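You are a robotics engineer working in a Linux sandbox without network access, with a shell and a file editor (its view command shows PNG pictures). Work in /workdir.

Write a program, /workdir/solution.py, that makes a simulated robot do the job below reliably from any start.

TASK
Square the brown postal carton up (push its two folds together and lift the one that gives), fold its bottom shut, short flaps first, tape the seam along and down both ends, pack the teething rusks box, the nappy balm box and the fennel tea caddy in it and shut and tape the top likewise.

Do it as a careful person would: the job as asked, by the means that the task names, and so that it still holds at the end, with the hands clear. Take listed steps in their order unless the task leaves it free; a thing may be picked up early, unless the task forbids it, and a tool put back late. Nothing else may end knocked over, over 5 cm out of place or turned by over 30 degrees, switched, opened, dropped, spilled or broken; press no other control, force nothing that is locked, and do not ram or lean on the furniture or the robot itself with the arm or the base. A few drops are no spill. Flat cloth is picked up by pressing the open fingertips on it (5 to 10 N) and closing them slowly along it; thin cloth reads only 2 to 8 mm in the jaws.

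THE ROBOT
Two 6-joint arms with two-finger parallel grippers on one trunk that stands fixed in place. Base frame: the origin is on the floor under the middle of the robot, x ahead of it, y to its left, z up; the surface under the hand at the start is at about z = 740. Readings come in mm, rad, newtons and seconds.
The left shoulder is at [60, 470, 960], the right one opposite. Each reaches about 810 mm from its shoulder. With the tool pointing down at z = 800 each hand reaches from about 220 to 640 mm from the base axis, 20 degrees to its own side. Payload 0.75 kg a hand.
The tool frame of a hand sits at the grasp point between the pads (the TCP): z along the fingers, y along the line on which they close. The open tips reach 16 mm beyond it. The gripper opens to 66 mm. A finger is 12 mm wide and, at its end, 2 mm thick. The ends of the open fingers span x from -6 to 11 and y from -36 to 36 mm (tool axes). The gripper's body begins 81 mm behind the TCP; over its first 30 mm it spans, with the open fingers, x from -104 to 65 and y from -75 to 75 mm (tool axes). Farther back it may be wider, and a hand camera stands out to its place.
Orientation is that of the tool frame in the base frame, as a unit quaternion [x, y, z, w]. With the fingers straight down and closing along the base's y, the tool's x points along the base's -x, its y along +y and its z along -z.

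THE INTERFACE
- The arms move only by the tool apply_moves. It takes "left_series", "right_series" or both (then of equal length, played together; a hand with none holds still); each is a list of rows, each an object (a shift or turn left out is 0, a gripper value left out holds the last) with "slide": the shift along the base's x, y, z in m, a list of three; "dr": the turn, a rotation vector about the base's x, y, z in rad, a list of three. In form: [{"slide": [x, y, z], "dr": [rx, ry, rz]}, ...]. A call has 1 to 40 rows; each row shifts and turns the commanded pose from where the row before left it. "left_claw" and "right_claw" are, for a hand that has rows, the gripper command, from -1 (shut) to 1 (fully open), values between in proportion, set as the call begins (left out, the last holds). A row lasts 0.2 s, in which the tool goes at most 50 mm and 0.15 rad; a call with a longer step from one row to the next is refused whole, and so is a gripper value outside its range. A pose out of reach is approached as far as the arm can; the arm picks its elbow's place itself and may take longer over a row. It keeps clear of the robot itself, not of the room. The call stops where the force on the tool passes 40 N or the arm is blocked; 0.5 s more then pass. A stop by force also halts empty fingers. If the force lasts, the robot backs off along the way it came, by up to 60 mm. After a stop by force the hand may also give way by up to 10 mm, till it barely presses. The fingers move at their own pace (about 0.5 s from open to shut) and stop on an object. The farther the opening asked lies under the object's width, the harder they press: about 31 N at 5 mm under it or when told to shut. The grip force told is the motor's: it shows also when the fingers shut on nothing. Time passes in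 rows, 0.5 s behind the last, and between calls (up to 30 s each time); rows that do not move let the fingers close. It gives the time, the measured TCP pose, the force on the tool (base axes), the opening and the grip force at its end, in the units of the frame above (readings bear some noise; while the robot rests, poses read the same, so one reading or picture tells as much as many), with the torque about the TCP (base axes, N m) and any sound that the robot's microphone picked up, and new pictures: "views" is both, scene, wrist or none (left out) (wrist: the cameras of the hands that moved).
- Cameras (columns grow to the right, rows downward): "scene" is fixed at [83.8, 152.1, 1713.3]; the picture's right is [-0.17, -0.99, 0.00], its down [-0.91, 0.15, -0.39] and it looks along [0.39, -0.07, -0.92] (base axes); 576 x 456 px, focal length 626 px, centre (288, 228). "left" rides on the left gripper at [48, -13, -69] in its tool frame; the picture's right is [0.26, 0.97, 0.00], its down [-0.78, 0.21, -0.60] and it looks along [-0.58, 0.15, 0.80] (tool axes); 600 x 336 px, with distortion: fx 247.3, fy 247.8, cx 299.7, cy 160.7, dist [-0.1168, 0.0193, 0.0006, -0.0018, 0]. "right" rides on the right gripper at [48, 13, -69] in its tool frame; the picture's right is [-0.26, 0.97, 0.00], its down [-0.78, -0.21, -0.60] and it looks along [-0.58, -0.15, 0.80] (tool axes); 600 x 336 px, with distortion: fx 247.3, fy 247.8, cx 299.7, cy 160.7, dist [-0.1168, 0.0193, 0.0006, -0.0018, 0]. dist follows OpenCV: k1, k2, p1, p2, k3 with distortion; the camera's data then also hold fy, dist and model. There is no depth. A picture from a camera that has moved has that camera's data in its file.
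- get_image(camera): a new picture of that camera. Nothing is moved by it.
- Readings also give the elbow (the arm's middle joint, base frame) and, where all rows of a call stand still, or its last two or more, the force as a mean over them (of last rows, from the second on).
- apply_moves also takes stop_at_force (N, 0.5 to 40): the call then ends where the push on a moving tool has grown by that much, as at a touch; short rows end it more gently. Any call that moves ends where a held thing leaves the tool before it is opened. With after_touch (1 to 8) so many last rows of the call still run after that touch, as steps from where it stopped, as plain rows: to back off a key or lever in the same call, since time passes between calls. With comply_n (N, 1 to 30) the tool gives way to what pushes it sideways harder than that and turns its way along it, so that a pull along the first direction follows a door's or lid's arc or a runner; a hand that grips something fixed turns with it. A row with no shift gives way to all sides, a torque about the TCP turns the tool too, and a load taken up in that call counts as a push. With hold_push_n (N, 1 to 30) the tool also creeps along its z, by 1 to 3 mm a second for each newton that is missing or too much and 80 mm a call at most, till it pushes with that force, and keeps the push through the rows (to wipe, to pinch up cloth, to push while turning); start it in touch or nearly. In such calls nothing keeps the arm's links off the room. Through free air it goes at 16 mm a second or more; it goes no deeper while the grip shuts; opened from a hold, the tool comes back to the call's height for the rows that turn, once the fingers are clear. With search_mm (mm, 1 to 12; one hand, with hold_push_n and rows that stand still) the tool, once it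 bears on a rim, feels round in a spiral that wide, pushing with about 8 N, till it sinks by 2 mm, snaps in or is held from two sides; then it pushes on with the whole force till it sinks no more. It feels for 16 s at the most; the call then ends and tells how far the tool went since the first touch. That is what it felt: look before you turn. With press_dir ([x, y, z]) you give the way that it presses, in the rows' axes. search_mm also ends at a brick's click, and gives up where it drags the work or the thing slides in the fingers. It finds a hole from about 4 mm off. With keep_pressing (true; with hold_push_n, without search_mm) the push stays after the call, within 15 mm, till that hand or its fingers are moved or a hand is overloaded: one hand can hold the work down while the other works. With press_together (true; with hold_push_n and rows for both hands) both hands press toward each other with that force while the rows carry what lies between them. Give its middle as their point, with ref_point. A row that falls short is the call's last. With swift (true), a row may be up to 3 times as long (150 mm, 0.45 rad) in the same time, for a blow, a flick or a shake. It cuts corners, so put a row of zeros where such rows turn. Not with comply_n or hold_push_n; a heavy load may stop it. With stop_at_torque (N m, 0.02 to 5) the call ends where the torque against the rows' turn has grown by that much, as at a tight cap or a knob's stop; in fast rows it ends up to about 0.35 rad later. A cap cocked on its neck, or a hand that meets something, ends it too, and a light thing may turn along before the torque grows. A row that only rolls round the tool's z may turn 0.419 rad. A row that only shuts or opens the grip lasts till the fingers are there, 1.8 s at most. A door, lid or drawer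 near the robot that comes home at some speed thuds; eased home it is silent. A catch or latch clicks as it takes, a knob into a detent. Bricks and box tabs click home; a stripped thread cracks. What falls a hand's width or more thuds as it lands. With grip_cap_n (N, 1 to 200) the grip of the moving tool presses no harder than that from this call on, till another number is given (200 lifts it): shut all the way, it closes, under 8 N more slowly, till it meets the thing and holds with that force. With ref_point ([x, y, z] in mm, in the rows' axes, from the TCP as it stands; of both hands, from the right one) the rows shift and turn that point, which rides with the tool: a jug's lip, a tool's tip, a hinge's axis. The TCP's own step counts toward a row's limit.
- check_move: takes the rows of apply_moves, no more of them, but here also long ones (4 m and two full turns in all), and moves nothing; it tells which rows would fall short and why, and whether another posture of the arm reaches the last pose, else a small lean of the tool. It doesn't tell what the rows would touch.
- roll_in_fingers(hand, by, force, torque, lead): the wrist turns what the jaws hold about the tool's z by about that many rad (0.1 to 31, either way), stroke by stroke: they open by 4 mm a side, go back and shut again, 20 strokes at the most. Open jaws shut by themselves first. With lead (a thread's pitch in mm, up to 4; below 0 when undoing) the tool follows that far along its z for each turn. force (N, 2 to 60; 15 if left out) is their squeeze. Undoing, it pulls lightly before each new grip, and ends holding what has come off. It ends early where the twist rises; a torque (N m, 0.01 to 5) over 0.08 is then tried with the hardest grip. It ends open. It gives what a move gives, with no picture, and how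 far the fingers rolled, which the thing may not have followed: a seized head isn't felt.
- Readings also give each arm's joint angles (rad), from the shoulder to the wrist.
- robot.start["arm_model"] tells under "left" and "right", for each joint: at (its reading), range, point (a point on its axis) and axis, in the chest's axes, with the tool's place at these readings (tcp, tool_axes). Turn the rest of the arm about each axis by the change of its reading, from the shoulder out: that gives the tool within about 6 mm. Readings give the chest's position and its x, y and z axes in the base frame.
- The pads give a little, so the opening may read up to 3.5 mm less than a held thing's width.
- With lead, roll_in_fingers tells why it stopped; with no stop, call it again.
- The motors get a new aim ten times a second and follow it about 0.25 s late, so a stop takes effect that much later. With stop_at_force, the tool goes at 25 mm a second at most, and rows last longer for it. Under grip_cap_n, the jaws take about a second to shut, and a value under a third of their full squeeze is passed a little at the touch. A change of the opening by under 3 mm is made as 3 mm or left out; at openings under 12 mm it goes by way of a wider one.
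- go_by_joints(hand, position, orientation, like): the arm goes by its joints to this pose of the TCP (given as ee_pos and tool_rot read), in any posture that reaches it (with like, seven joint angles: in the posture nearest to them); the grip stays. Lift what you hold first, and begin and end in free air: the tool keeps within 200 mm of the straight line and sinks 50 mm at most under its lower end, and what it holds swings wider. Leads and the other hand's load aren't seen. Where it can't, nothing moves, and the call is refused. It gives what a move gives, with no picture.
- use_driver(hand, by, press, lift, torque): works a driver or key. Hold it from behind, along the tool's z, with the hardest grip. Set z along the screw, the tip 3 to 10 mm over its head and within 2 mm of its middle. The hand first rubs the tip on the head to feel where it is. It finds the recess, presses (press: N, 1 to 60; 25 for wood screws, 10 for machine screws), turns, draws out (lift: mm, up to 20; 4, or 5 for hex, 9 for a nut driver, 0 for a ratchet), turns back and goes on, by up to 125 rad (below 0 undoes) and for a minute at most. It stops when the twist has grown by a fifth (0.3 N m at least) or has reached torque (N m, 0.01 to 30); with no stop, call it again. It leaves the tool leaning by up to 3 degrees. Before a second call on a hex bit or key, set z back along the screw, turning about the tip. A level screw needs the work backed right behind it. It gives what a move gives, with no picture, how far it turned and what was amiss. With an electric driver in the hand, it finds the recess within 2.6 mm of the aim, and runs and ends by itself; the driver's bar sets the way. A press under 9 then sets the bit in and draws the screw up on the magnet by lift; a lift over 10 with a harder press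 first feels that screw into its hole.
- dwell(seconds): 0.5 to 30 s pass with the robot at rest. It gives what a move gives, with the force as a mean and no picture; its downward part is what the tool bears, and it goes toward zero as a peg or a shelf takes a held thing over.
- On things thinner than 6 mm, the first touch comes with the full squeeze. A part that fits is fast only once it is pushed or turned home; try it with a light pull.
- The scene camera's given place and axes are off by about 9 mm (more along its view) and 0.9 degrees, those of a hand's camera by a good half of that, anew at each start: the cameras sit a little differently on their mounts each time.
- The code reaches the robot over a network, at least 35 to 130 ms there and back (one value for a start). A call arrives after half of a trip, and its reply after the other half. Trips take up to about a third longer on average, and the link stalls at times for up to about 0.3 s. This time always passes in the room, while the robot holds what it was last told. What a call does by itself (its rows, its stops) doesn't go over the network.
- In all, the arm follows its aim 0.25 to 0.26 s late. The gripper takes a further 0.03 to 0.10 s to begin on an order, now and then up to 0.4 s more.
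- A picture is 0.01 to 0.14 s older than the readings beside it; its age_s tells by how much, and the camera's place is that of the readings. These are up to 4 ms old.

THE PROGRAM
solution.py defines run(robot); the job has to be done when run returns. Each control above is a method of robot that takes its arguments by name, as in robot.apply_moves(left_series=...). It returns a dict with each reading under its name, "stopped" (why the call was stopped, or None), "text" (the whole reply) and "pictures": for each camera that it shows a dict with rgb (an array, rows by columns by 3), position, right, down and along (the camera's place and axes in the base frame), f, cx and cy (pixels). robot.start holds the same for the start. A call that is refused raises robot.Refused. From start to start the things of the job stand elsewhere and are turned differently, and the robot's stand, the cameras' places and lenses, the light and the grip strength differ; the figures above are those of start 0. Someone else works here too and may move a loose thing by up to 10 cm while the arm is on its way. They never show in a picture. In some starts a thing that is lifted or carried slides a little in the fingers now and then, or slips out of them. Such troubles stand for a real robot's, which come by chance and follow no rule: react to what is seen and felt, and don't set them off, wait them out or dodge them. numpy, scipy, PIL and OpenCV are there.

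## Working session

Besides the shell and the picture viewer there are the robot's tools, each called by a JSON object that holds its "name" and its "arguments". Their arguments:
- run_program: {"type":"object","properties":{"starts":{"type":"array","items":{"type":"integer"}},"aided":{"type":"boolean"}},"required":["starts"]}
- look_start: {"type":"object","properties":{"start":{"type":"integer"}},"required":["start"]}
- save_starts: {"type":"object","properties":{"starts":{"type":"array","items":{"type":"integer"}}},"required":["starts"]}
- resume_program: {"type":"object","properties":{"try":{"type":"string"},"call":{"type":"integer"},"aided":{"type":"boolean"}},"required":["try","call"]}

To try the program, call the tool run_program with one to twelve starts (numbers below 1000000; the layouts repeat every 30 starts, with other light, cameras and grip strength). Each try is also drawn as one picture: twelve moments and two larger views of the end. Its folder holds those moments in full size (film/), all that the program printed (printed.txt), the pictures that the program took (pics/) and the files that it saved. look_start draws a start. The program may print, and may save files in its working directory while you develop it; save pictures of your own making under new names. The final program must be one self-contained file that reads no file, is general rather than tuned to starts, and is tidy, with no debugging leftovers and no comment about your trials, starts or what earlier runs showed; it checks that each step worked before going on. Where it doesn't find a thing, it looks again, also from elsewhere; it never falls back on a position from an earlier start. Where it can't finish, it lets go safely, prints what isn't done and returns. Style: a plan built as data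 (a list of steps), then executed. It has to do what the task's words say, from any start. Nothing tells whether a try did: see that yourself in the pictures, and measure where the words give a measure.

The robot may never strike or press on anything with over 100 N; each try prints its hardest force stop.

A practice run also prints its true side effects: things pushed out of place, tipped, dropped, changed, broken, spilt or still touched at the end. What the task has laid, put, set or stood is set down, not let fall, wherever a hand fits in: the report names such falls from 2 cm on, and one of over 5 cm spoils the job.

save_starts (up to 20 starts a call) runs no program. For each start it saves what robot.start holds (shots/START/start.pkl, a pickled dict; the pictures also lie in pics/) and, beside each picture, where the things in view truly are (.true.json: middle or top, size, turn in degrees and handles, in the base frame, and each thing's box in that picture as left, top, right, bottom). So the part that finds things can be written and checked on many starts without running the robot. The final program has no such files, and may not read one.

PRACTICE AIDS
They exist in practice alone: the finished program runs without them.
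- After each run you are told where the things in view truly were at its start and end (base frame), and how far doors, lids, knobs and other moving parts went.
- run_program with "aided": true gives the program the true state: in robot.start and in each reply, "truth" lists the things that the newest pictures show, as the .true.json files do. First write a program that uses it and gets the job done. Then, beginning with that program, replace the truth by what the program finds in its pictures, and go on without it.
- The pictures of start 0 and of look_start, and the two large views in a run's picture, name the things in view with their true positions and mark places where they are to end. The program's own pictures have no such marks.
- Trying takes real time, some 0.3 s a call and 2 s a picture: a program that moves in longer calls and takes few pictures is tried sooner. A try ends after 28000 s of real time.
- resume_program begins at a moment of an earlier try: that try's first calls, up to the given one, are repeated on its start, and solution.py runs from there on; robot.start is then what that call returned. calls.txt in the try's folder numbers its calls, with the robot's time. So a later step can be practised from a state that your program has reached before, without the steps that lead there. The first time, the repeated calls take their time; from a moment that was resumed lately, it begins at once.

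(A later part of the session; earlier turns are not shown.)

```bash
cd /workdir/dev; cat lib1.py; cat R; cat build.sh; cat L; cat S
```

```text
import numpy as np, cv2, json, time, pickle
from scipy.spatial.transform import Rotation as Rot
np.set_printoptions(precision=1, suppress=True, linewidth=200)
A = lambda *v: np.array(v, float)
def unit(v):
    v = np.asarray(v, float); return v / np.linalg.norm(v)
def rot(axis, deg): return Rot.from_rotvec(unit(axis) * np.radians(deg)).as_matrix()
X, Y, Z = np.eye(3)
DOWN = np.diag([-1., 1., -1.])
def frame(z, y):
    z = unit(z); y = unit(np.asarray(y, float) - z * np.dot(y, z)); return np.column_stack([np.cross(y, z), y, z])
def framex(z, x):
    z = unit(z); x = unit(np.asarray(x, float) - z * np.dot(x, z)); return np.column_stack([x, np.cross(z, x), z])
def rv(R): return Rot.from_matrix(R).as_rotvec()
def RV(v): return Rot.from_rotvec(v).as_matrix()
def Ry(a): c, s = np.cos(a), np.sin(a); return np.array([[c, 0, s], [0, 1, 0], [-s, 0, c]])
def Rz(a): c, s = np.cos(a), np.sin(a); return np.array([[c, -s, 0], [s, c, 0], [0, 0, 1]])
sind = lambda a: np.sin(np.radians(a)); cosd = lambda a: np.cos(np.radians(a))
SG = {'left': -1, 'right': 1}
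LIM = np.array([[-3.05, 3.05], [-1.81, 1.22], [0.035, 3.1], [-3.05, 3.05], [-1.83, 2.19], [-3.05, 3.05]])
def fk(h, q, full=False):
    s = SG[h]; S = A(60, -470 * s, 960); R1 = Rz(s * q[0])
    E = S + R1 @ Ry(q[1]) @ A(59.55, 0, 300); R3 = R1 @ Ry(q[1] + q[2]); W = E + R3 @ A(0, 0, 300)
    R4 = R3 @ Rz(s * q[3]); R = R4 @ Ry(q[4]) @ Rz(s * q[5]); p = W + R @ A(0, 0, 199.7)
    if not full: return p, R
    ax = [s * Z, R1[:, 1], R1[:, 1], s * R3[:, 2], R4[:, 1], s * R[:, 2]]; pt = [S, S, E, W, W, W]
    J = np.array([np.r_[np.cross(a, p - o) / 1000, a] for a, o in zip(ax, pt)]).T
    return p, R, J, E, W
def ik(h, p, R, near=None):
    s = SG[h]; d = np.asarray(p) - R @ A(0, 0, 199.7) - A(60, -470 * s, 960)
    q1 = np.arctan2(d[1], d[0]); r = np.hypot(d[0], d[1]); D = np.hypot(r, d[2]); a, b = 305.85, 300.
    c = (D * D - a * a - b * b) / (2 * a * b)
    if abs(c) > 1: return None
    e = np.arccos(c); t = np.arctan2(r, d[2]) - np.arctan2(b * np.sin(e), a + b * c)
    q2 = t - 0.196; q3 = e + 0.196
    M = (Rz(q1) @ Ry(q2 + q3)).T @ R
    q5 = np.arccos(np.clip(M[2, 2], -1, 1)); q4 = np.arctan2(M[1, 2], M[0, 2]); q6 = np.arctan2(M[2, 1], -M[2, 0])
    sols = [A(s * q1, q2, q3, s * q4, q5, s * q6), A(s * q1, q2, q3, s * (q4 + np.pi), -q5, s * (q6 + np.pi))]
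    ref = np.zeros(6) if near is None else near
    for q in sols: q[[3, 5]] = ref[[3, 5]] + (q[[3, 5]] - ref[[3, 5]] + np.pi) % (2 * np.pi) - np.pi
    return min(sols, key=lambda q: np.abs(q - ref)[3:].sum())
LOG = []
def log(*a):
    with open('log.txt', 'a') as f: f.write(' '.join(' '.join(str(x) for x in a).split()).replace('[ ', '[') + '\n')
LAG = np.radians([0.16, 0.55, 0.38, 0.17, 0.14, 0.15])
STIFF = A(80, 220, 180, 20, 40, 15)
def sag(h, q):
    p, R, J, E, W = fk(h, q, True); S = A(60, -470 * SG[h], 960)
    g = lambda c, o, j: np.cross(c - o, Z) @ J[3:, j] / 1000
    return np.radians([0, 1.1 * g(E, S, 1) + 1.2 * g(W, S, 1) + 0.5 * g(p, S, 1), 0.4 * g(W, E, 2) + 1.2 * g(p, E, 2), 2.2 * g(p, W, 3), 1.2 * g(p, W, 4), 0])
def load(h, q, F, at=np.zeros(3)):
    p, R, J = fk(h, q, True)[:3]; return J.T @ np.r_[F, np.cross(R @ at, F) / 1000] / STIFF
class Bot:
    def __init__(s, robot):
        s.r = robot; s.last = robot.start; s.n = 0; s.cmd = {}; s.aim = {}; s.way = {}; s.F = {}; s.carry = {h: np.zeros(3) for h in SG}
        s.com = {h: np.zeros(3) for h in SG}; s.pt = {h: np.zeros(3) for h in SG}; s.mem = {}
        for h in SG:
            s.cmd[h] = s.pose(h); s.way[h] = np.zeros(6); s.F[h] = np.zeros(3); s.aim[h] = s.servo(h, ik(h, *s.pose(h), s.q(h)))
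        if 'STATE' in globals(): s.__dict__.update(pickle.loads(STATE))
        s.keep()
    def keep(s):
        with open('states.pkl', 'ab') as f: pickle.dump({'bot': pickle.dumps({k: getattr(s, k) for k in ('cmd', 'aim', 'way', 'F', 'carry', 'com', 'pt', 'mem')}), **{k: v for k, v in s.last.items() if k not in ('pictures', 'text')}}, f)
    def pose(s, h):
        return np.array(s.last[h + '_ee_pos'], float), Rot.from_quat(s.last[h + '_tool_rot']).as_matrix()
    def q(s, h): return np.delete(A(*s.last[h + '_joint angles']), 2)
    def servo(s, h, q): return fk(h, q + sag(h, q) + LAG * s.way[h] + load(h, q, s.carry[h], s.com[h]))
    def sync(s, h, gain=0.7):
        (p, R), (pc, Rc), (pa, Ra) = s.pose(h), s.cmd[h], s.aim[h]
        s.aim[h] = (pa + gain * (p - pc), RV(gain * rv(R @ Rc.T)) @ Ra)
    def go(s, left=None, right=None, v=30., w=0.11, tail=0, tag='', free='', fr=3., **kw):
        T = {h: t for h, t in (('left', left), ('right', right)) if t is not None}
        T = {h: (t if isinstance(t, list) else [t]) for h, t in T.items()}
        rows = {h: [] for h in T}; cm = {h: [] for h in T}; start = dict(s.cmd); Fs = dict(s.F)
        for k in range(max(len(t) for t in T.values())):
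            d = {}; P0 = dict(s.cmd); F0 = dict(s.F)
            for h in T:
                p0, R0 = s.cmd[h]
                p1, R1, *F = T[h][min(k, len(T[h]) - 1)]; s.F[h] = np.array(F[0], float) if F else np.zeros(3)
                p1 = p0 if p1 is None else np.array(p1, float); R1 = R0 if R1 is None else R1
                d[h] = (p1 - p0, rv(R1 @ R0.T)); s.cmd[h] = (p1, R1)
            n = int(np.ceil(max(max(np.linalg.norm(a) / v, np.linalg.norm(b) / w, np.linalg.norm(s.F[h] - F0[h]) / fr, 1) for h, (a, b) in d.items())))
            for h in T:
                cm[h] += [(P0[h][0] + d[h][0] * i / n, RV(d[h][1] * i / n) @ P0[h][1], F0[h] + (s.F[h] - F0[h]) * i / n) for i in range(1, n + 1)]
        for h in T:
            q = ik(h, *start[h], s.q(h)); bad = False
            if q is None: q = s.q(h)
            qt = q + load(h, q, Fs[h], s.pt[h])
            for p, R, F in cm[h] + cm[h][-1:] * tail:
                q1 = ik(h, p, R, q)
                if q1 is None: log('!! reach', tag, h, p); raise RuntimeError('reach ' + tag)
                if not bad and ((q1 < LIM[:, 0]).any() or (q1 > LIM[:, 1]).any() or np.abs(q1 - q).max() > 0.5): log('!! joints', tag, h, p, np.degrees(q), np.degrees(q1)); bad = True
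                q = q1; q1 = q + load(h, q, F, s.pt[h]); s.way[h] = np.clip(s.way[h] + (q1 - qt) / np.radians(0.15), -1, 1); qt = q1
                pa, Ra = s.servo(h, qt)
                dp, dr = pa - s.aim[h][0], rv(Ra @ s.aim[h][1].T)
                dp = np.round(dp * min(1, 49 / (np.linalg.norm(dp) + 1e-9)), 1); dr = np.round(dr * min(1, 0.147 / (np.linalg.norm(dr) + 1e-9)), 3)
                s.aim[h] = (s.aim[h][0] + dp, RV(dr) @ s.aim[h][1])
                rows[h].append({'slide': list(np.round(dp / 1000, 4)), 'dr': list(dr)})
        n = len(rows[h]); views = kw.pop('views', None)
        for i in range(0, n, 40):
            k2 = dict(kw)
            if views and i + 40 >= n: k2['views'] = views
            if hasattr(type(s.r), 'dry'): s.r.dry(s, T, cm); s.n += 1; continue
            s.last = s.r.apply_moves(**{h + '_series': rows[h][i:i + 40] for h in T}, **k2); s.n += 1
            if s.last['stopped']: log('STOP', s.last['stopped']); break
        for k in s.last:
            if not any(w in k for w in ('left', 'right', 'chest', 'text', 'time_s', 'stopped', 'truth', 'pictures', 'stops')) or 'short' in k: log('  >>', k, s.last[k])
        for h in T:
            s.show(h, tag)
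            if not s.last['stopped'] and h[0] in free: s.sync(h)
        if s.last['stopped']:
            for h in SG: s.aim[h] = s.cmd[h] = s.pose(h); s.F[h] = np.zeros(3)
        s.keep(); return s.last
    def swing(s, left=None, right=None, **kw):
        T = {}
        for h, t in (('left', left), ('right', right)):
            if t is not None:
                q0 = ik(h, *s.cmd[h], s.q(h)); q1 = ik(h, *t[:2], A(0, 0, 0, 0, 1.5, 0))
                if q1[4] < 0: q1 = ik(h, *t[:2], q1 + A(0, 0, 0, np.pi, 0, np.pi))
                q1[3:] = (q1[3:] + np.pi) % (2 * np.pi) - np.pi; T[h] = (q0, q1)
        n = 2 + int(max(np.abs(a - c).max() for a, c in T.values()) / .2)
        return s.go(**{h: [fk(h, a + (c - a) * t) for t in np.linspace(0, 1, n)[1:]] for h, (a, c) in T.items()}, **kw)
    def show(s, h, tag=''):
        p, R = s.pose(h)
        if not getattr(s, 'quiet', 0): log(s.n, tag, h[0], p.round().astype(int), 'e', p - s.cmd[h][0], '%.1f' % np.degrees(np.linalg.norm(rv(R @ s.cmd[h][1].T))), 'F', A(*s.last[h + '_force']).round().astype(int), *(('w', s.last[h + '_grip_width'], 'q', np.degrees(s.q(h)).round().astype(int)) if getattr(s, 'more', 0) else ()))
    def truth(s): return {t['name'].replace('brown postal carton', 'c'): t for t in s.last['truth']}
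    def carton(s):
        T = s.truth(); P, Q, D, E = [], [], [], []
        for k, sg in (('c left wall', 0), ('c right wall', 0), ('c back wall', 1)):
            if k in T: s.th = 180 - T[k]['now'] if sg else T[k]['now']
        th = getattr(s, 'th', 90); d = A(cosd(th), 0, sind(th))
        mid = dict(front=-86.75 * d, back=86.75 * d, left=-121.75 * X, right=121.75 * X); ax = dict(front=-X, back=X, left=d, right=-d); s.flaps = {}
        for k, t in T.items():
            w = k.split()
            if k == 'c': P.append(mid['front']); Q.append(t['centre'])
            elif w[0] == 'c' and w[-1] == 'wall': P.append(mid[w[1]]); Q.append(t['centre'])
            elif w[0] == 'c' and w[-1] == 'flap':
                e = 1 if w[2] == 'top' else -1; s.flaps[w[1][0] + w[2][0]] = t['now']
                P.append(mid[w[1]] + e * Y * (47 if w[1] in ('left', 'right') else 50.5)); Q.append(t['pivot']); D.append(-e * ax[w[1]] * 60); E.append(A(*t['axis']) * 60)
        if len(P) < 2 or not D: return None
        P, Q = np.array(P), np.array(Q); R = Rot.align_vectors(np.r_[Q - Q.mean(0), E], np.r_[P - P.mean(0), D])[0].as_matrix()
        return Q.mean(0) - R @ P.mean(0), R
    def state(s):
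        c = s.carton()
        if c is None: return log('    carton unseen')
        G, R = c; k = np.argmax(np.abs(R[2])); up = R[:, k] * np.sign(R[2, k])
        log('    carton', G.round().astype(int), 'yaw %.1f' % np.degrees(np.arctan2(R[1, 0], R[0, 0])), 'up', '-+'[int(R[2, k] > 0)] + 'uvw'[k], np.degrees(up[:2]), 'th %.0f' % s.th, ' '.join('%s:%.0f' % kv for kv in sorted(s.flaps.items()) if abs(kv[1]) > 1.5))
def look(hand, eye, target, up=Z):
    sg = 1 if hand == 'right' else -1
    C = np.column_stack([A(-0.26 * sg, 0.97, 0), A(-0.78, -0.21 * sg, -0.6), A(-0.58, -0.15 * sg, 0.8)])
    u, _, vt = np.linalg.svd(C); C = u @ vt
    al = unit(np.asarray(target, float) - eye); dn = unit(-np.asarray(up, float) + al * np.dot(up, al))
    R = np.column_stack([np.cross(dn, al), dn, al]) @ C.T
    return np.asarray(eye, float) - R @ A(48, 13 * sg, -69), R
def tip(p, R, *F): return (np.asarray(p, float) - R @ A(0, 0, 16), R, *F)
#!/usr/bin/env python3
# R RUN CALL [v]: build solution.py with the Bot state of that moment, then dry-run it
import sys,os
sys.path.insert(0,'/workdir/dev'); import dry
d,S=dry.states(sys.argv[1]); t={int(l.split()[0]):float(l.split()[1]) for l in open(d+'/calls.txt')}; t[0]=0
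st=min([s for s in S if s['time_s']<=t[int(sys.argv[2])]+.15][::-1],key=lambda s:abs(s['time_s']-t[int(sys.argv[2])]))
os.chdir('/workdir/dev'); src=''.join(open(f).read() for f in open('FILES').read().split())
if 'bot' in st: src+='\nSTATE = %r\n'%st['bot']
open('/workdir/solution.py','w').write(src)
os.system('python3 dry.py %s 2>&1 | grep -v roller | tail -40'%' '.join(sys.argv[1:]))
#!/bin/bash
cd /workdir/dev; cat "$@" > ../solution.py; python3 -m py_compile ../solution.py
cat $(ls -d /workdir/runs/* | tail -${2:-1} | head -1)/log.txt | tail -n +${1:-1}
#!/bin/bash
# sheet of the last N pictures of a camera in the latest run: S cam N cols scale [crop]
cd /workdir; P=$(ls -d runs/* | tail -1)/pics; python3 dev/sheet.py a ${3:-4} ${4:-0.9} $(ls $P/*$1.png | tail -$2 | sed "s/\$/${5:+@$5}/")
```

```bash
cd /workdir/dev; cat sq.py gun.py st.py fo.py
```

```text
def tipat(b, h): p, R = b.pose(h); return p + 16 * R[:, 2]
def lean(t, w): return framex(-Z * cosd(t) + w * sind(t), np.cross(Z, w) * np.sign(w[1]))
def square(b, top=120):
    c = b.truth()['c']; C = A(*c['centre'][:2], 740); u = A(cosd(c['yaw']), sind(c['yaw']), 0); v = np.cross(Z, u)
    RL = lambda t: lean(t, u); RR = lambda t: lean(t, -u)
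    Rl, Rr = RL(16), RR(22); L = C - 122 * u; P = C + 292 * u
    b.go(left=tip(L - 8 * u + 90 * Z, Rl), right=tip(P + 8 * u + 90 * Z, Rr), free='lr', tail=1)
    b.go(left=tip(L - 8 * u + 20 * Z, Rl), right=tip(P + 8 * u + 20 * Z, Rr), free='lr', v=15, tail=1)
    b.go(left=tip(L - 8 * u - 6 * Z, Rl), right=tip(P + 8 * u - 6 * Z, Rr), v=5, tail=2)
    zl, zr = [tipat(b, h)[2] - 740 for h in ('left', 'right')]
    pl = tipat(b, 'left'); pr = P + (zr + 7.5) * Z
    b.go(left=tip(pl, Rl, -8 * Z), right=tip(pr + 10 * u, Rr), v=4, tail=1)
    b.go(right=tip(pr + 6 * u, Rr), v=2, tail=1, free='r')
    b.go(right=tip(pr - 11 * u, Rr), v=2, tail=1)
    b.go(left=tip(pl, Rl, 2 * u - 10 * Z), right=tip(pr - 9 * u, Rr, -4 * u), v=2, fr=1, tail=1); b.state()
    pr = pr + u * ((tipat(b, 'right') - pr) @ u)
    arc = lambda th: pr + 170 * (u * (cosd(th) - 1) + Z * (sind(th) - sind(2)))
    b.go(left=[tip(pl, Rl, 3 * u - 10 * Z), tip(pl, Rl, 6 * u - 12 * Z)], right=[tip(arc(10), RR(28), -6 * u), tip(arc(10), RR(28), -13 * u)], v=5, tail=2); b.state()
    for th, F, sh, tl, tr, dz in [(16, 10, 0, 16, 28, 0), (24, 6, 0, 16, 28, 0), (35, 4, 0, 16, 30, 0), (48, 3, 0, 16, 30, 1), (60, 3, 0, 16, 30, 2), (60, 3, 80, 16, 30, 2), (72, 2, 80, 30, 30, 3), (85, 2, 80, 40, 30, 4)]:
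        d = unit((240 + 170 * cosd(th)) * u + 170 * sind(th) * Z)
        b.go(right=tip(arc(th) + sh * u - dz * Z, RR(tr), -F * d), left=tip(pl + sh * u + (0 if th < 55 else 7) * Z, RL(tl), F * u / 2 - (F * Z if th < 55 else 0)), v=6, views='scene' if th in (60, 85) else None, tag=str(th)); b.state()
    zt = tipat(b, 'right')[2] - arc(85)[2]
    b.go(left=[tip(pl + 60 * u + 15 * Z, RL(40)), tip(pl + 20 * u + 70 * Z, RL(45)), tip(pl - 80 * u + 200 * Z, RL(45))], v=15, free='l'); b.state()
    b.go(right=[tip(arc(th) + sh * u + (zt - dz) * Z, RR(30)) for th, dz in [(90, 5), (97, 5), (105, 4), (113, 3), (120, 1), (127, 0), (132, 0)]], v=6, tail=2); b.state()
    for k in range(2): b.r.dwell(seconds=30)
    b.go(right=[tip(arc(th) + sh * u + (zt - dz) * Z, RR(30)) for th, dz in [(125, 0), (115, 1), (105, 2), (97, 2), (91, 1)]], v=6); b.state()
    b.go(right=tip(arc(90) + (sh + 20) * u + 40 * Z, RR(30)), v=6, free='r', views='scene'); b.state()
def hands(G, R, half, tilt, F, yawl=0, yawr=0):
    """G, R: clamp centre and frame (x = left-to-right axis, y = finger line)."""
    n, f = R[:, 0], R[:, 1]
    return tip(G - half * n, rot(f, tilt + yawl) @ frame(n, f), F * n), tip(G + half * n, rot(f, -tilt + yawr) @ frame(-n, -f), -F * n)
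def both(b, W, **kw): return b.go(left=[w[0] for w in W], right=[w[1] for w in W], **kw)
def stand(b):
    T = b.truth(); c = T['c']; th = T['c left wall']['now']; u = A(cosd(c['yaw']), sind(c['yaw']), 0); v = np.cross(Z, u); R = np.column_stack([u, v, Z])
    G = A(*c['centre'][:2], 740) + 120 * (u * cosd(th) + Z * sind(th))
    both(b, [hands(G + 120 * Z, R, 165, 35, 0), hands(G, R, 140, 25, 0)], left_claw=.6, right_claw=.6, free='lr', tail=1)
    both(b, [hands(G, R, 124, 25, 0), hands(G, R, 124, 25, 12)], v=4, fr=1, tail=1); b.state()
    both(b, [hands(G + 30 * Z, R, 124, 20, 12), hands(G + 90 * Z, R, 124, 0, 12)], v=10, views='scene'); b.state()
    E = A(G[0], G[1], 740 + 136.5) + 35 * v; R2 = rot(u, -90) @ R
    both(b, [hands(G + 90 * Z + 35 * v * k / 6, rot(u, -15 * k) @ R, 124, 0, 12) for k in range(1, 7)], views='scene'); b.state()
    both(b, [hands(E + 20 * Z, R2, 124, 0, 12)], v=10); b.state()
    both(b, [hands(E - 2 * Z, R2, 124, 0, 12)], v=4); b.state()
    both(b, [hands(E, R2, 124, 0, 0), hands(E, R2, 140, 0, 0)], v=5, fr=1); b.state()
    both(b, [hands(E + 40 * Z, R2, 165, 0, 0), hands(E + 180 * Z, R2, 200, 0, 0)], free='lr', views='scene'); b.state()
ROLLER = A(142.5, -51.5, 0); GRIP = A(-44, -17.5, 2); GRIP_R = rot(Y, -12) @ DOWN
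def gunR(nose, pitch): return rot(np.cross(Z, nose), pitch) @ np.column_stack([nose, Z, np.cross(nose, Z)])
def gunat(p, Rg, *F): return (p + Rg @ (GRIP - ROLLER), Rg @ GRIP_R, *F)
def slerp(R0, R1, t): return RV(rv(R1 @ R0.T) * t) @ R0
def raise_path(p, Rg):
    R1 = gunR(Rg[:, 0], 70); W = []
    for t in np.linspace(0, 1, 13):
        R = slerp(Rg, R1, t); c = R[2, 2]
        W.append(gunat(A(p[0], p[1], 740 + 29 * c + 12 * np.sqrt(1 - c * c) + max(0, 0.6 - c) * 150) - Rg[:, 0] * 110 * t, R))
    return W
def pick_gun(b, g):
    Rg = rot(Z, g['yaw']); p = A(*g['centre']) + Rg @ ROLLER
    b.go(right=gunat(p + 130 * Z, Rg), right_claw=.6, free='r', tail=1)
    b.go(right=gunat(p + 45 * Z, Rg), free='r', v=20, tail=1)
    b.go(right=gunat(p, Rg), v=10, tail=1)
    b.go(right=gunat(p, Rg), right_claw=-1, tail=4)
    W = raise_path(p, Rg)
    for k in (1, 5, 9): b.go(right=W[k:k + 4], v=12, w=.06, tail=1); gunerr(b)
    return p, Rg
def gunerr(b):
    g = b.truth().get('red tape gun'); p, R = b.pose('right'); Rg = R @ GRIP_R.T
    if g: log('   gun', Rg.T @ (A(*g['centre']) - p) + GRIP, 'h', Rg.T @ (A(*g['handles'][0]) - p) + GRIP - A(-93.7, -17.5, 0), g['yaw'], g['tilt'], g['foot_top_z'], 'w', b.last['right_grip_width'], [(k, t['centre']) for k, t in b.truth().items() if 'tape' in k and 'gun' not in k])
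def pinch(G, Rc, s, al=10, h=58, depth=14, back=0):
    R = Rc @ rot(X, -al) @ frame(Y, -X)
    return G + Rc @ A(122 * s, -133 + depth, h) - back * R[:, 2], R
def stand(b, E=A(355, -20, 0), E2=A(420, -50, 0)):
    G, R = b.carton(); G = G + 58 * cosd(b.th) * R[:, 0]; b.state()
    two = lambda W, **kw: b.go(left=[pinch(*w[:2], -1, back=w[2]) for w in W], right=[pinch(*w[:2], 1, back=w[2]) for w in W], **kw)
    two([(G + 120 * Z, R, 60), (G + 10 * Z, R, 60)], left_claw=.3, right_claw=.3, free='lr', tail=1)
    two([(G, R, 45)], free='lr', tail=1, v=10)
    two([(G, R, 0)], v=8, tail=1, views='both'); b.state()
    two([(G, R, 0)], left_claw=-1, right_claw=-1, tail=4, free=''); b.state()
    def mid(t):
        a = 90 * t; P = G + (E - G) * t; P[2] = 740 + 136.5 * sind(a) + 88.5 * cosd(a) + 20
        return P, slerp(R, rot(Z, -90), t) @ rot(X, -a), 0
    two([mid(t) for t in np.linspace(0, .5, 5)], v=12, w=.06, tail=1, views='scene'); b.state()
    two([mid(t) for t in np.linspace(.6, 1, 5)], v=12, w=.06, tail=1, views='scene'); b.state()
    P, R1, _ = mid(1); P = P - 17 * Z
    two([(P, R1, 0)], v=4, tail=1); b.state()
    b.go(right=pinch(P, R1, 1), right_claw=.2, tail=3); b.state()
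    b.go(right=[pinch(P, R1, 1, back=45), (A(330, -330, 1060), DOWN)], v=15, tail=1, views='scene'); b.state()
    for t0 in (0, .5):
        b.go(left=[pinch(P + (E2 - E) * min(1, 2 * t), rot(Z, 90 * t) @ R1, -1) for t in t0 + np.linspace(.1, .5, 5)], v=10, w=.06, tail=1, views='scene'); b.state()
    b.go(left=(None, None), left_claw=.2, tail=3); b.state()
    b.go(left=[pinch(P + E2 - E, rot(Z, 90) @ R1, -1, back=45), (A(300, 300, 1060), DOWN)], v=15, tail=1, views='scene'); b.state()
HAND = (('left', 1), ('right', -1))
def upright(b, ref=X):
    G, R = b.carton(); n = unit(R[:, 0] * A(1, 1, 0)); n = n * np.sign(n @ ref); return G, np.column_stack([n, np.cross(Z, n), Z])
def site(b, ref=X):
    G, K = upright(b, ref); H = G + 47 * Z
    return lambda p, R, *F: tip(H + K @ p, K @ R, *[K @ f for f in F])
def pair(b, f, W, **kw): return b.go(**{h: [f(s, *w) for w in W] for h, s in HAND}, **kw)
def spread(b, top=34):
    at = site(b, Y)
    def f(s, a, up=0, F=0):
        Q = rot(X, -s * a); R = Q @ rot(Y, 15 if s > 0 else -52) @ framex(-Z, s * X)
        return at(A(0 if s > 0 else -30, s * 86.75, 3.5) + Q @ A(0, 0, 66) - up * R[:, 2], R, -F * Z)
    pair(b, f, [(0, 110), (0, 55)], left_claw=.2, right_claw=.2, free='lr', tail=1)
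    pair(b, f, [(0, 0)], v=10, tail=1, free='lr')
    pair(b, f, [(0, 0)], left_claw=-1, right_claw=-1, tail=3, views='scene'); b.state()
    pair(b, f, [(a, 0, 4) for a in np.linspace(0, top, 5)], v=10, w=.06, tail=2, views='scene'); b.state()
    pair(b, f, [(a, 0, 0) for a in np.linspace(top, .57 * (top - 10), 4)], v=10, w=.06, tail=1); b.state()
    pair(b, f, [(a, 0) for a in [.57 * (top - 10)]], left_claw=.2, right_claw=.2, tail=2); b.state()
    pair(b, f, [(.57 * (top - 10), 60), (0, 120)], v=20, tail=1, free='lr', views='scene'); b.state()
def shorts(b, top=155):
    at = site(b, Y)
    def f(s, a, off=0, F=0):
        t = np.interp(a, [0, 70, 100, 150], [40, 30, 22, 0]); r = np.interp(a, [90, 150], [66, 60]); N = A(s * cosd(a), 0, sind(a))
        return at(A(s * (121.75 - r * sind(a)), 0, r * cosd(a)) + N * (off + 2 + 6 * abs(cosd(a + t))), rot(Y, s * t) @ framex(-Z, -s * X), -F * N)
    up = lambda s, z: at(A(s * 150, 0, z), rot(Y, s * 30) @ framex(-Z, -s * X))
    pair(b, lambda s: at(A(s * 190, 0, 190), rot(Y, s * 20) @ framex(-Z, Y)), [()], left_claw=.8, right_claw=.8, free='lr')
    pair(b, up, [(150,)], free='lr')
    pair(b, f, [(0, 30), (0, 12)], v=15, free='lr', tail=1)
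    for As in ([0, 15, 30], [45, 60, 75], [90, 105, 120], [130, 140], [top]):
        pair(b, f, [(a, 0, min(a / 25, 4)) for a in As], v=6, tail=1, views='scene'); b.state()
    b.r.dwell(seconds=15)
    pair(b, f, [(a,) for a in (140, 125, 110, 95, 80)], v=8, tail=1, views='scene'); b.state()
    pair(b, up, [(150,)], free='lr', views='scene'); b.state()
def yaw(b, E=A(425, -65, 0), psi=3, a=15):
    G, K = upright(b, Y); H = G + 47 * Z; E = A(*E[:2], H[2]); d = psi - np.degrees(np.arctan2(K[1, 0], K[0, 0]))
    def f(s, t, up=0):
        Q = rot(X, -s * a); R = Q @ rot(Y, 3 if s > 0 else -45) @ framex(-Z, -X); M = rot(Z, d * t) @ K
        return tip(H + (E - H) * t + M @ (A(0 if s > 0 else -25, s * 86.75, 3.5) + Q @ A(0, 0, 66) - up * R[:, 2]), M @ R)
    b.go(right=(A(400, -200, 1120), DOWN))
    pair(b, f, [(0, 62)], left_claw=.2, right_claw=.2, free='lr', tail=1)
    pair(b, f, [(0, 0)], v=10, tail=1, free='lr')
    pair(b, f, [(0, 0)], left_claw=-1, right_claw=-1, tail=3); b.state()
    pair(b, f, [(t,) for t in np.linspace(0, 1, 10)], v=12, w=.08, tail=2); b.state()
    pair(b, f, [(1,)], left_claw=.2, right_claw=.2, tail=2); b.state()
    pair(b, f, [(1, 50)], v=20, tail=1, free='lr', views='scene'); b.state()
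def longs(b):
    at = site(b)
    def f(s, a, off=0, F=0):
        t = np.interp(a, [-15, 40, 90], [55, 42, 35]); r = np.interp(a, [40, 90], [68, 56]); N = A(0, s * cosd(a), sind(a))
        return at(A(0, s * (86.75 - r * sind(a)), 3.5 + r * cosd(a)) + N * (off + 2 + 6 * abs(cosd(a + t))), rot(X, -s * t) @ framex(-Z, -s * Y), -F * N)
    up = lambda s, l, z: at(A(0, s * l, z), rot(X, -s * 40) @ framex(-Z, -s * Y))
    pair(b, up, [(170, 130)], left_claw=.8, right_claw=.8, free='lr')
    pair(b, f, [(-15, 35), (-15, 12)], v=15, free='lr', tail=1)
    for As in ([-15, 0, 15, 30], [45, 60, 75], [90]):
        pair(b, f, [(a, 0, np.interp(a, [-15, 30, 90], [0, 3, 8])) for a in As], v=6, tail=1, views='scene'); b.state()
    b.r.dwell(seconds=10)
    pair(b, f, [(a,) for a in (80, 65, 50, 40)], v=8, tail=1); b.state()
    pair(b, up, [(150, 150)], free='lr', views='scene'); b.state()
def hold(b, n=-75):
    at = site(b); R = rot(Z, -25) @ rot(Y, -38) @ DOWN
    b.go(left=[at(A(n, 120, 150), rot(Z, -25) @ rot(Y, -20) @ DOWN), at(A(n, 0, 80), R)], left_claw=1, free='l', tail=1)
    b.go(left=at(A(n, 0, 55), R), free='l', tail=1, v=10)
    b.go(left=at(A(n, 0, 9), R, -14 * Z), v=5, tail=2, views='scene'); b.state()
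```

```bash
cd /workdir/dev; cat tp.py fl.py pk.py m.py
```

```text
class Gun:
    def __init__(s, b):
        s.b = b; G, s.K = upright(b); s.H = G + 52.25 * Z; s.m = b.mem.setdefault('gun', dict(l=0., r=np.zeros(3), n=0.))
        b.carry['right'] = 3.5 * Z; b.com['right'] = GRIP_R.T @ (A(20, 0, 0) - GRIP); b.pt['right'] = GRIP_R.T @ (ROLLER - GRIP)
    def at(s, n, z, p, F=(0, 0), l=0):
        return gunat(s.H + s.K @ A(n + s.m['n'], l + s.m['l'], z), RV(s.m['r']) @ gunR(s.K[:, 0], p), s.K @ A(F[0], 0, F[1]))
    def true(s):
        b = s.b; g = b.truth().get('red tape gun'); p, R = b.pose('right'); Rg = R @ GRIP_R.T; k = s.K.T @ (p + Rg @ (ROLLER - GRIP) - s.H)
        if not g: return k, k, Rg
        c = A(*g['centre']); d = A(*g['handles'][0]) - c; z = Rg[:, 2] * A(1, 1, 0); z = unit(z) * sind(g['tilt']) + Z * cosd(g['tilt'])
        Rt = Rot.align_vectors([d, z * 60], [A(-93.7, -17.5, 0), Z * 60])[0].as_matrix()
        return k, s.K.T @ (c + Rt @ ROLLER - s.H), Rt
    def go(s, *W, gain=.7, **kw):
        b = s.b; kw.setdefault('v', 4); kw.setdefault('tail', 2); b.quiet = 1; b.go(right=[s.at(*w) for w in W], views='scene', **kw); b.quiet = 0
        k, t, Rt = s.true(); w = W[-1]; e = np.cross(Rt[:, 2], -s.K[:, 1])
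        s.m['l'] -= gain * (t[1] - (w[4] if len(w) > 4 else 0)); s.m['r'] = s.m['r'] + gain * e
        Rg = b.pose('right')[1] @ GRIP_R.T; pit = lambda R: np.degrees(np.arctan2(-R[2, 0], R[:, 0] @ s.K[:, 0]))
        log(b.n, w, 'kin', k, '%.0f' % pit(Rg), 'true', t, '%.0f' % pit(Rt), 'ax', np.degrees(s.K.T @ e)[::2], 'F', A(*b.last['right_force']).round().astype(int), 'T', b.last['right_ft_torque'][1])
def hold2(b, n=25, l=10, F=18):
    at = site(b); R = rot(X, -40) @ framex(-Z, -Y)
    b.go(left=[at(A(n, 150, 120), R), at(A(n, l + 20, 45), R)], left_claw=1, free='l', tail=1)
    b.go(left=at(A(n, l, 9), R, -F * Z), v=5, tail=2, views='scene'); b.state()
def unhold(b, n=-70):
    at = site(b); R = rot(Z, -25) @ rot(Y, -38) @ DOWN
    b.go(left=at(A(n, 0, 9), R), v=5)
    b.go(left=[at(A(n - 15, 5, 40), R), at(A(n - 30, 150, 110), R)], v=20, free='l', views='scene'); b.state()
def put_gun(b, g):
    Rg = rot(Z, g['yaw']); p = A(*g['centre']) + Rg @ ROLLER; W = raise_path(p, Rg)[::-1]
    b.go(right=[(W[0][0] + 60 * Z, W[0][1]), W[0]], v=20)
    b.carry['right'] = 2 * Z
    b.go(right=W[1:], v=10, w=.06, tail=2); gunerr(b); b.carry['right'] = 0 * Z; b.pt['right'] = 0 * Z
    b.go(right=gunat(p, Rg), right_claw=.6, tail=3); gunerr(b)
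    b.go(right=gunat(p + 130 * Z, Rg), v=20, free='r', tail=1, views='scene'); log(b.truth().get('red tape gun'))
def clampat(s, C, K, phi, half, F=0, t=0):
    return tip(C + K @ A(0, s * half, 0), K @ rot(Y, phi) @ rot(X, -s * (90 - t)) @ framex(-Z, s * Y), -s * F * K[:, 1])
def tipover(b, E=A(410, -20, 0)):
    G, K = upright(b); C = G - 25 * K[:, 0]; y0 = np.degrees(np.arctan2(K[1, 0], K[0, 0])); K1 = np.eye(3); E = A(*E[:2], 740 + 123.5 + 25)
    b.swing(**{h: clampat(s, C + 170 * Z, K, 0, 170, 0, 40) for h, s in HAND})
    pair(b, clampat, [(C + 20 * Z, K, 0, 115, 0, 15), (C, K, 0, 105)], left_claw=.9, right_claw=.9, free='lr', tail=1)
    pair(b, clampat, [(C, K, 0, 88.5), (C, K, 0, 88.5, 10)], v=5, fr=1.5, tail=1, views='scene'); b.state()
    P = lambda t: (A(*(C + (E - C) * t)[:2], 740 + 148.5 * sind(90 * t) + 136.5 * cosd(90 * t) + 15), rot(Z, y0 * (1 - t)), 90 * t, 88.5, 10)
    for t0 in (0, .5): pair(b, clampat, [P(t) for t in t0 + np.linspace(0, .5, 6)], v=10, w=.07, tail=1, views='scene'); b.state()
    pair(b, clampat, [(E - 3 * Z, K1, 90, 88.5, 10)], v=4, tail=1); b.state()
    pair(b, clampat, [(E, K1, 90, 88.5, 0), (E, K1, 90, 110)], v=5, fr=1.5)
    pair(b, clampat, [(E + 60 * Z, K1, 90, 140)], free='lr', views='scene'); b.state()
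def upend(b, E=A(372, 45, 0), top=52):
    G, R = b.carton(); v = -unit(R[:, 1] * A(1, 1, 0)); K = np.column_stack([v, np.cross(Z, v), Z]); y0 = np.degrees(np.arctan2(v[1], v[0]))
    def f(s, P, M, back=0, a=0, out=0):
        Q = rot(X, -s * a); R = Q @ DOWN
        return tip(P + M @ (A(45, s * (86.75 + out), 50.5) + Q @ A(0, 0, 60 + back)), M @ R)
    M0 = K @ rot(Y, -90)
    b.swing(**{h: (A(300, s * 260 - 20, 1000), rot(Y, -45) @ DOWN) for h, s in HAND}, left_claw=.3, right_claw=.3, free='lr')
    pair(b, f, [(G + 30 * Z, M0, 70, 0, 60), (G + 10 * Z, M0, 60)], free='lr', tail=1)
    pair(b, f, [(G, M0, 45)], free='lr', tail=1, v=10)
    pair(b, f, [(G, M0, 0)], v=8, tail=1, views='both'); b.state()
    pair(b, f, [(G, M0, 0)], left_claw=-1, right_claw=-1, tail=4); b.state()
    P = lambda t: (A(*(G + (E - G) * t)[:2], 740 + 52.25 * sind(90 * t) + 123.5 * cosd(90 * t) + 20), rot(Z, y0 * (1 - t)) @ rot(Y, 90 * t - 90))
    for t0 in (0, .5): pair(b, f, [P(t) for t in t0 + np.linspace(0, .5, 6)], v=12, w=.06, tail=1, views='scene'); b.state()
    P, M = P(1); P = P - 19 * Z
    pair(b, f, [(P, M)], v=4, tail=1); b.state()
    pair(b, f, [(P, M, 0, a) for a in np.linspace(0, top, 7)], v=10, w=.06, tail=4, views='scene'); b.state(); a = .57 * (top - 10)
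    pair(b, f, [(P, M, 0, a) for a in np.linspace(top, a, 4)], v=10, w=.06, tail=1); b.state()
    pair(b, f, [(P, M, 0, a)], left_claw=.2, right_claw=.2, tail=2)
    pair(b, f, [(P, M, 60, a), (P, M, 110, a, 40)], v=20, tail=1, free='lr', views='scene'); b.state()
GOODS = [('teething rusks box', 70, 46, 22, 12, 0, 0, [(-20, -13), (-44, -13)]), ('nappy balm box', 34, 40, 16, 12, 90, 15, [(45, -12), (-17, -12)]), ('fennel tea caddy', 72, 53, 22, -10, 0, 0, [(-12, 45), (-12, 45)])]
def pack(b, name, H, W, deep, lean, turn, off, path):
    t = b.truth()[name]; G, K = upright(b); G[2] = 747; log(name, t['centre'], t['yaw'], t['size'])
    M0 = rot(Z, t['yaw'] % 180 - 90 if 'caddy' not in name else 0); B = A(*t['centre'][:2], 744); M1 = K @ rot(Z, turn)
    R = rot(X, -lean) @ framex(-Z, Y); at = lambda p, M: tip(p + M @ A(0, off, H - deep), M @ R); op = min(1, (W + 18) / 33 - 1)
    b.swing(left=at(B + 130 * Z, M0), left_claw=op, free='l', tail=1, views='wrist')
    b.go(left=at(B + 45 * Z, M0), v=20, free='l', tail=1)
    b.go(left=at(B, M0), v=8, tail=1)
    b.go(left=at(B, M0), left_claw=-1, grip_cap_n=15, tail=7); log('w', b.last['left_grip_width'], b.last['left_grasp_force'])
    P = [G + K @ A(n, l, 0) for n, l in path]
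    b.go(left=[at(B + 30 * Z, M0)], v=8)
    b.go(left=[at(A(*B[:2], 900), M0), at(A(P[0][0], P[0][1] + 200, 945), slerp(M0, M1, .6)), at(P[0] + 198 * Z, M1)], v=25, free='l', tail=1, views='both'); where(b, name)
    b.go(left=at(P[0] + 50 * Z, M1), v=15, free='l', tail=1); where(b, name)
    b.go(left=[at(P[0] + 8 * Z, M1), at(P[1] + 6 * Z, M1)], v=6, tail=1, views='scene'); where(b, name)
    b.go(left=at(P[1] - 2 * Z, M1), v=3, tail=1); where(b, name)
    b.go(left=at(P[1] - 2 * Z, M1), left_claw=(W + 12) / 33 - 1, tail=3)
    b.go(left=[at(P[1] + 30 * Z, M1), at(A(*P[0][:2], 747) * .4 + P[1] * .6 + 70 * Z, M1), at(P[1] + 160 * Z, M1)], v=15, free='l', tail=1)
    b.go(left=at(A(P[1][0], P[1][1] + 200, 930), M1), free='l', views='scene'); b.state()
    for g in GOODS: where(b, g[0])
def where(b, name):
    t = b.truth().get(name)
    if t and b.carton(): G, K = upright(b); G[2] = 747; log('      ', name[:6], K.T @ (A(*t['centre']) - G), t['yaw'], t.get('tilt'))
def run(robot):
    b = Bot(robot)
    b.go(right=(A(350, -300, 1000), DOWN), left=(A(300, 330, 1050), DOWN), views='scene')
    for g in GOODS: pack(b, *g)
```

```bash
cd /workdir/dev; cat geo.py; cat dry.py; tail -30 ../runs/058_start5/log.txt; tail -3 ../runs/058_start5/calls.txt
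```

```text
# offline clearance model (dev only)
def _box(x, y, d, n=6):
    g = np.array(np.meshgrid(*[np.linspace(a, b, max(2, int(abs(b - a) / n) + 1)) for a, b in (x, y, d)], indexing='ij')).reshape(3, -1).T
    m = np.any([np.isclose(g[:, i], v) for i, r in enumerate((x, y, d)) for v in r], 0); g = g[m]; g[:, 2] = 16 - g[:, 2]; return g
def handpts(h, w):
    f = np.vstack([_box((-6 - 24 * min(1, d / 68), 6 + 24 * min(1, d / 68)), (w / 2, w / 2 + 3 + 25 * min(1, d / 68)), (d, d + .1)) for d in range(0, 95, 5)]); f = np.r_[f, f * A(1, -1, 1)]
    return dict(tip=f[f[:, 2] > -5], fin=f[f[:, 2] <= -5], rail=_box((-35, 22), (-76, 76), (95, 125)), body=_box((-35, 25), (-35, 35), (125, 230), 10), cube=_box((45, 68), (13 * SG[h] - 12, 13 * SG[h] + 12), (88, 112)), d405=_box((-104, -35), (-21, 21), (105, 165)))
def panels(H, K, an):
    """H: centre at the short hinge level; an: near, far, left, right flap angles."""
    P = {}
    for nm, o, half, ax, a, dz in (('near', -X, 121.75, 82, an[0], 0), ('far', X, 121.75, 82, an[1], 0), ('left', Y, 86.75, 120, an[2], 3.5), ('right', -Y, 86.75, 120, an[3], 3.5)):
        e = np.cross(Z, o); d = Z * cosd(a) - o * sind(a); c = o * half + dz * Z
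        P[nm + 'F'] = (H + K @ (c + 43 * d), K @ np.column_stack([e, d, np.cross(e, d)]), A(ax, 43, 1.75))
        P[nm + 'W'] = (H + K @ (c - 92 * Z), K @ np.column_stack([e, Z, o]), A(ax + 3, 92, 1.75))
    P['slab'] = (A(-100, 0, 783), np.eye(3), A(260, 600, 50)); P['table'] = (A(600, 0, 690), np.eye(3), A(400, 900, 50))
    return P
def clear(h, p, R, w, P, lim=15):
    out = []
    for k, pts in handpts(h, w).items():
        W = p + pts @ R.T
        for nm, (c, B, s) in P.items():
            d = np.linalg.norm(np.maximum(np.abs((W - c) @ B) - s, 0), axis=1).min()
            if d < lim and not (k == 'tip' and nm[-1] == 'F'): out.append('%s-%s:%d' % (k, nm, d))
    return ' '.join(out)
def armpts(h, p, R, w):
    q = ik(h, p, R); W = np.vstack([p + v[::3] @ R.T for v in handpts(h, w).values()])
    if q is not None:
        E, Wr = fk(h, q, True)[3:]; a = unit(E - Wr); B = frame(a, np.cross(a, Z + .01 * X))
        W = np.r_[W, [Wr + t * a + 32 * B @ A(np.cos(k), np.sin(k), 0) for t in range(-20, 300, 20) for k in range(6)]]
    return W
def apart(l, r, wl=0, wr=0):
    from scipy.spatial import cKDTree
    return cKDTree(armpts('left', *l[:2], wl)).query(armpts('right', *r[:2], wr))[0].min()
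def info(h, p, R, near=None):
    D = np.linalg.norm(p - R @ A(0, 0, 199.7) - A(60, -470 * SG[h], 960)); q = ik(h, p, R, near)
    return 'D%d q%s' % (D, None if q is None else np.degrees(q[3:]).round().astype(int))
# dry.py RUN CALL : run solution.py against a perfect follower from that call's saved state
import sys,os,pickle,glob,runpy,numpy as np
from scipy.spatial.transform import Rotation as Rot
def states(run):
    d=glob.glob('/workdir/runs/%s*'%run)[0]; S=[]
    with open(d+'/states.pkl','rb') as f:
        while True:
            try: S.append(pickle.load(f))
            except EOFError: break
    return d,S
if __name__=='__main__':
    d,S=states(sys.argv[1]); t={int(l.split()[0]):float(l.split()[1]) for l in open(d+'/calls.txt')}; t[0]=0
    st=min(S,key=lambda s:abs(s['time_s']-t[int(sys.argv[2])])); st.setdefault('stopped',None); st['text']=''; st.pop('bot',None); st.pop('heard',None)
    os.makedirs('/tmp/dry',exist_ok=True); os.chdir('/tmp/dry'); [os.remove(f) for f in glob.glob('*')]
    M=runpy.run_path('/workdir/solution.py'); low={}
    class R:
        start=st
        def dwell(s,**k): return st
        get_image=dwell
        def dry(s,b,T,cm):
            for h in T:
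                q=b.q(h)
                for p,Rr,F in cm[h]: q=M['ik'](h,p,Rr,q)
                st[h+'_ee_pos']=list(p); st[h+'_tool_rot']=Rot.from_matrix(Rr).as_quat(); st[h+'_joint angles']=list(np.insert(q,2,0))
            st['stopped']=None; b.last=st
    try: M['run'](R())
    finally: os.system("grep -v carton log.txt | %s | sed 's/ e \\[.*\\] w/ w/' | cut -c1-200"%('cat' if len(sys.argv)>3 else "grep '!!'"))
nappy [-8.4 -3.2 18. ] 1.0 3
23 l [336 33 782] e [5.4 3.2 3.3] 1.2 F [-1 4 0]
24 l [331 31 935] e [0.9 0.7 -5.4] 0.7 F [1 -1 -5]
25 l [330 230 966] e [0.4 -0.1 1.8] 0.5 F [6 -6 0]
carton [366 41 792] yaw -1.4 up +v [0. 0.] th 90 bb:90 bt:-25 fb:90 ft:-22 lb:90 rb:90
teethi [-87.3 -8.2 35. ] -90.0 0
nappy [-8.4 -3.2 17. ] 1.0 0
fennel [96.7 278.4 33. ] -95.0 0
fennel tea caddy [469.0, 317.0, 780.0] -95.0 [53.0, 53.0, 72.0]
26 l [469 315 941] e [0. 0.6 1. ] 0.6 F [-10 4 -1]
27 l [470 315 857] e [1.1 1.2 2. ] 0.4 F [1 -2 4]
28 l [469 316 810] e [0.2 1.7 -0.3] 0.2 F [1 -1 3]
29 l [469 316 808] e [0.4 1.9 -1.6] 0.3 F [5 -1 5]
w 50.7 12.6
30 l [468 316 834] e [-1. 1.9 -6.2] 0.6 F [2 -1 -7]
31 l [351 83 1010] e [-3.2 -0.5 -0.5] 0.3 F [-5 4 -2]
fennel [-12.6 43.7 234. ] -96.0 0
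32 l [354 82 863] e [-0.1 -1.7 0.3] 0.3 F [2 -2 2]
fennel [-9.6 42.8 87. ] -97.0 1
33 l [355 83 817] e [0.1 -0.7 -1.4] 0.1 F [2 -3 2]
fennel [-9.6 43.8 41. ] -97.0 0
34 l [355 84 810] e [0.3 0.4 -1.2] 0.1 F [0 0 4]
fennel [-8.6 45.8 34. ] -97.0 0
35 l [355 84 809] e [0.6 0.8 -1.7] 0.2 F [0 -1 3]
36 l [356 85 968] e [1.4 1.2 -5. ] 0.6 F [1 -1 -6]
37 l [356 284 997] e [1.6 0.6 1.3] 0.3 F [8 -7 1]
carton [366 41 792] yaw -1.4 up +v [0. -0.] th 90 bt:-25 fb:90 ft:-22 lb:90
teethi [-87.3 -8.2 35. ] -90.0 0
nappy [-8.4 -3.2 17. ] 1.0 0
fennel [-8.6 45.8 33. ] -97.0 0
175 551.6 s apply_moves
176 554.8 s apply_moves
177 556.7 s apply_moves
```

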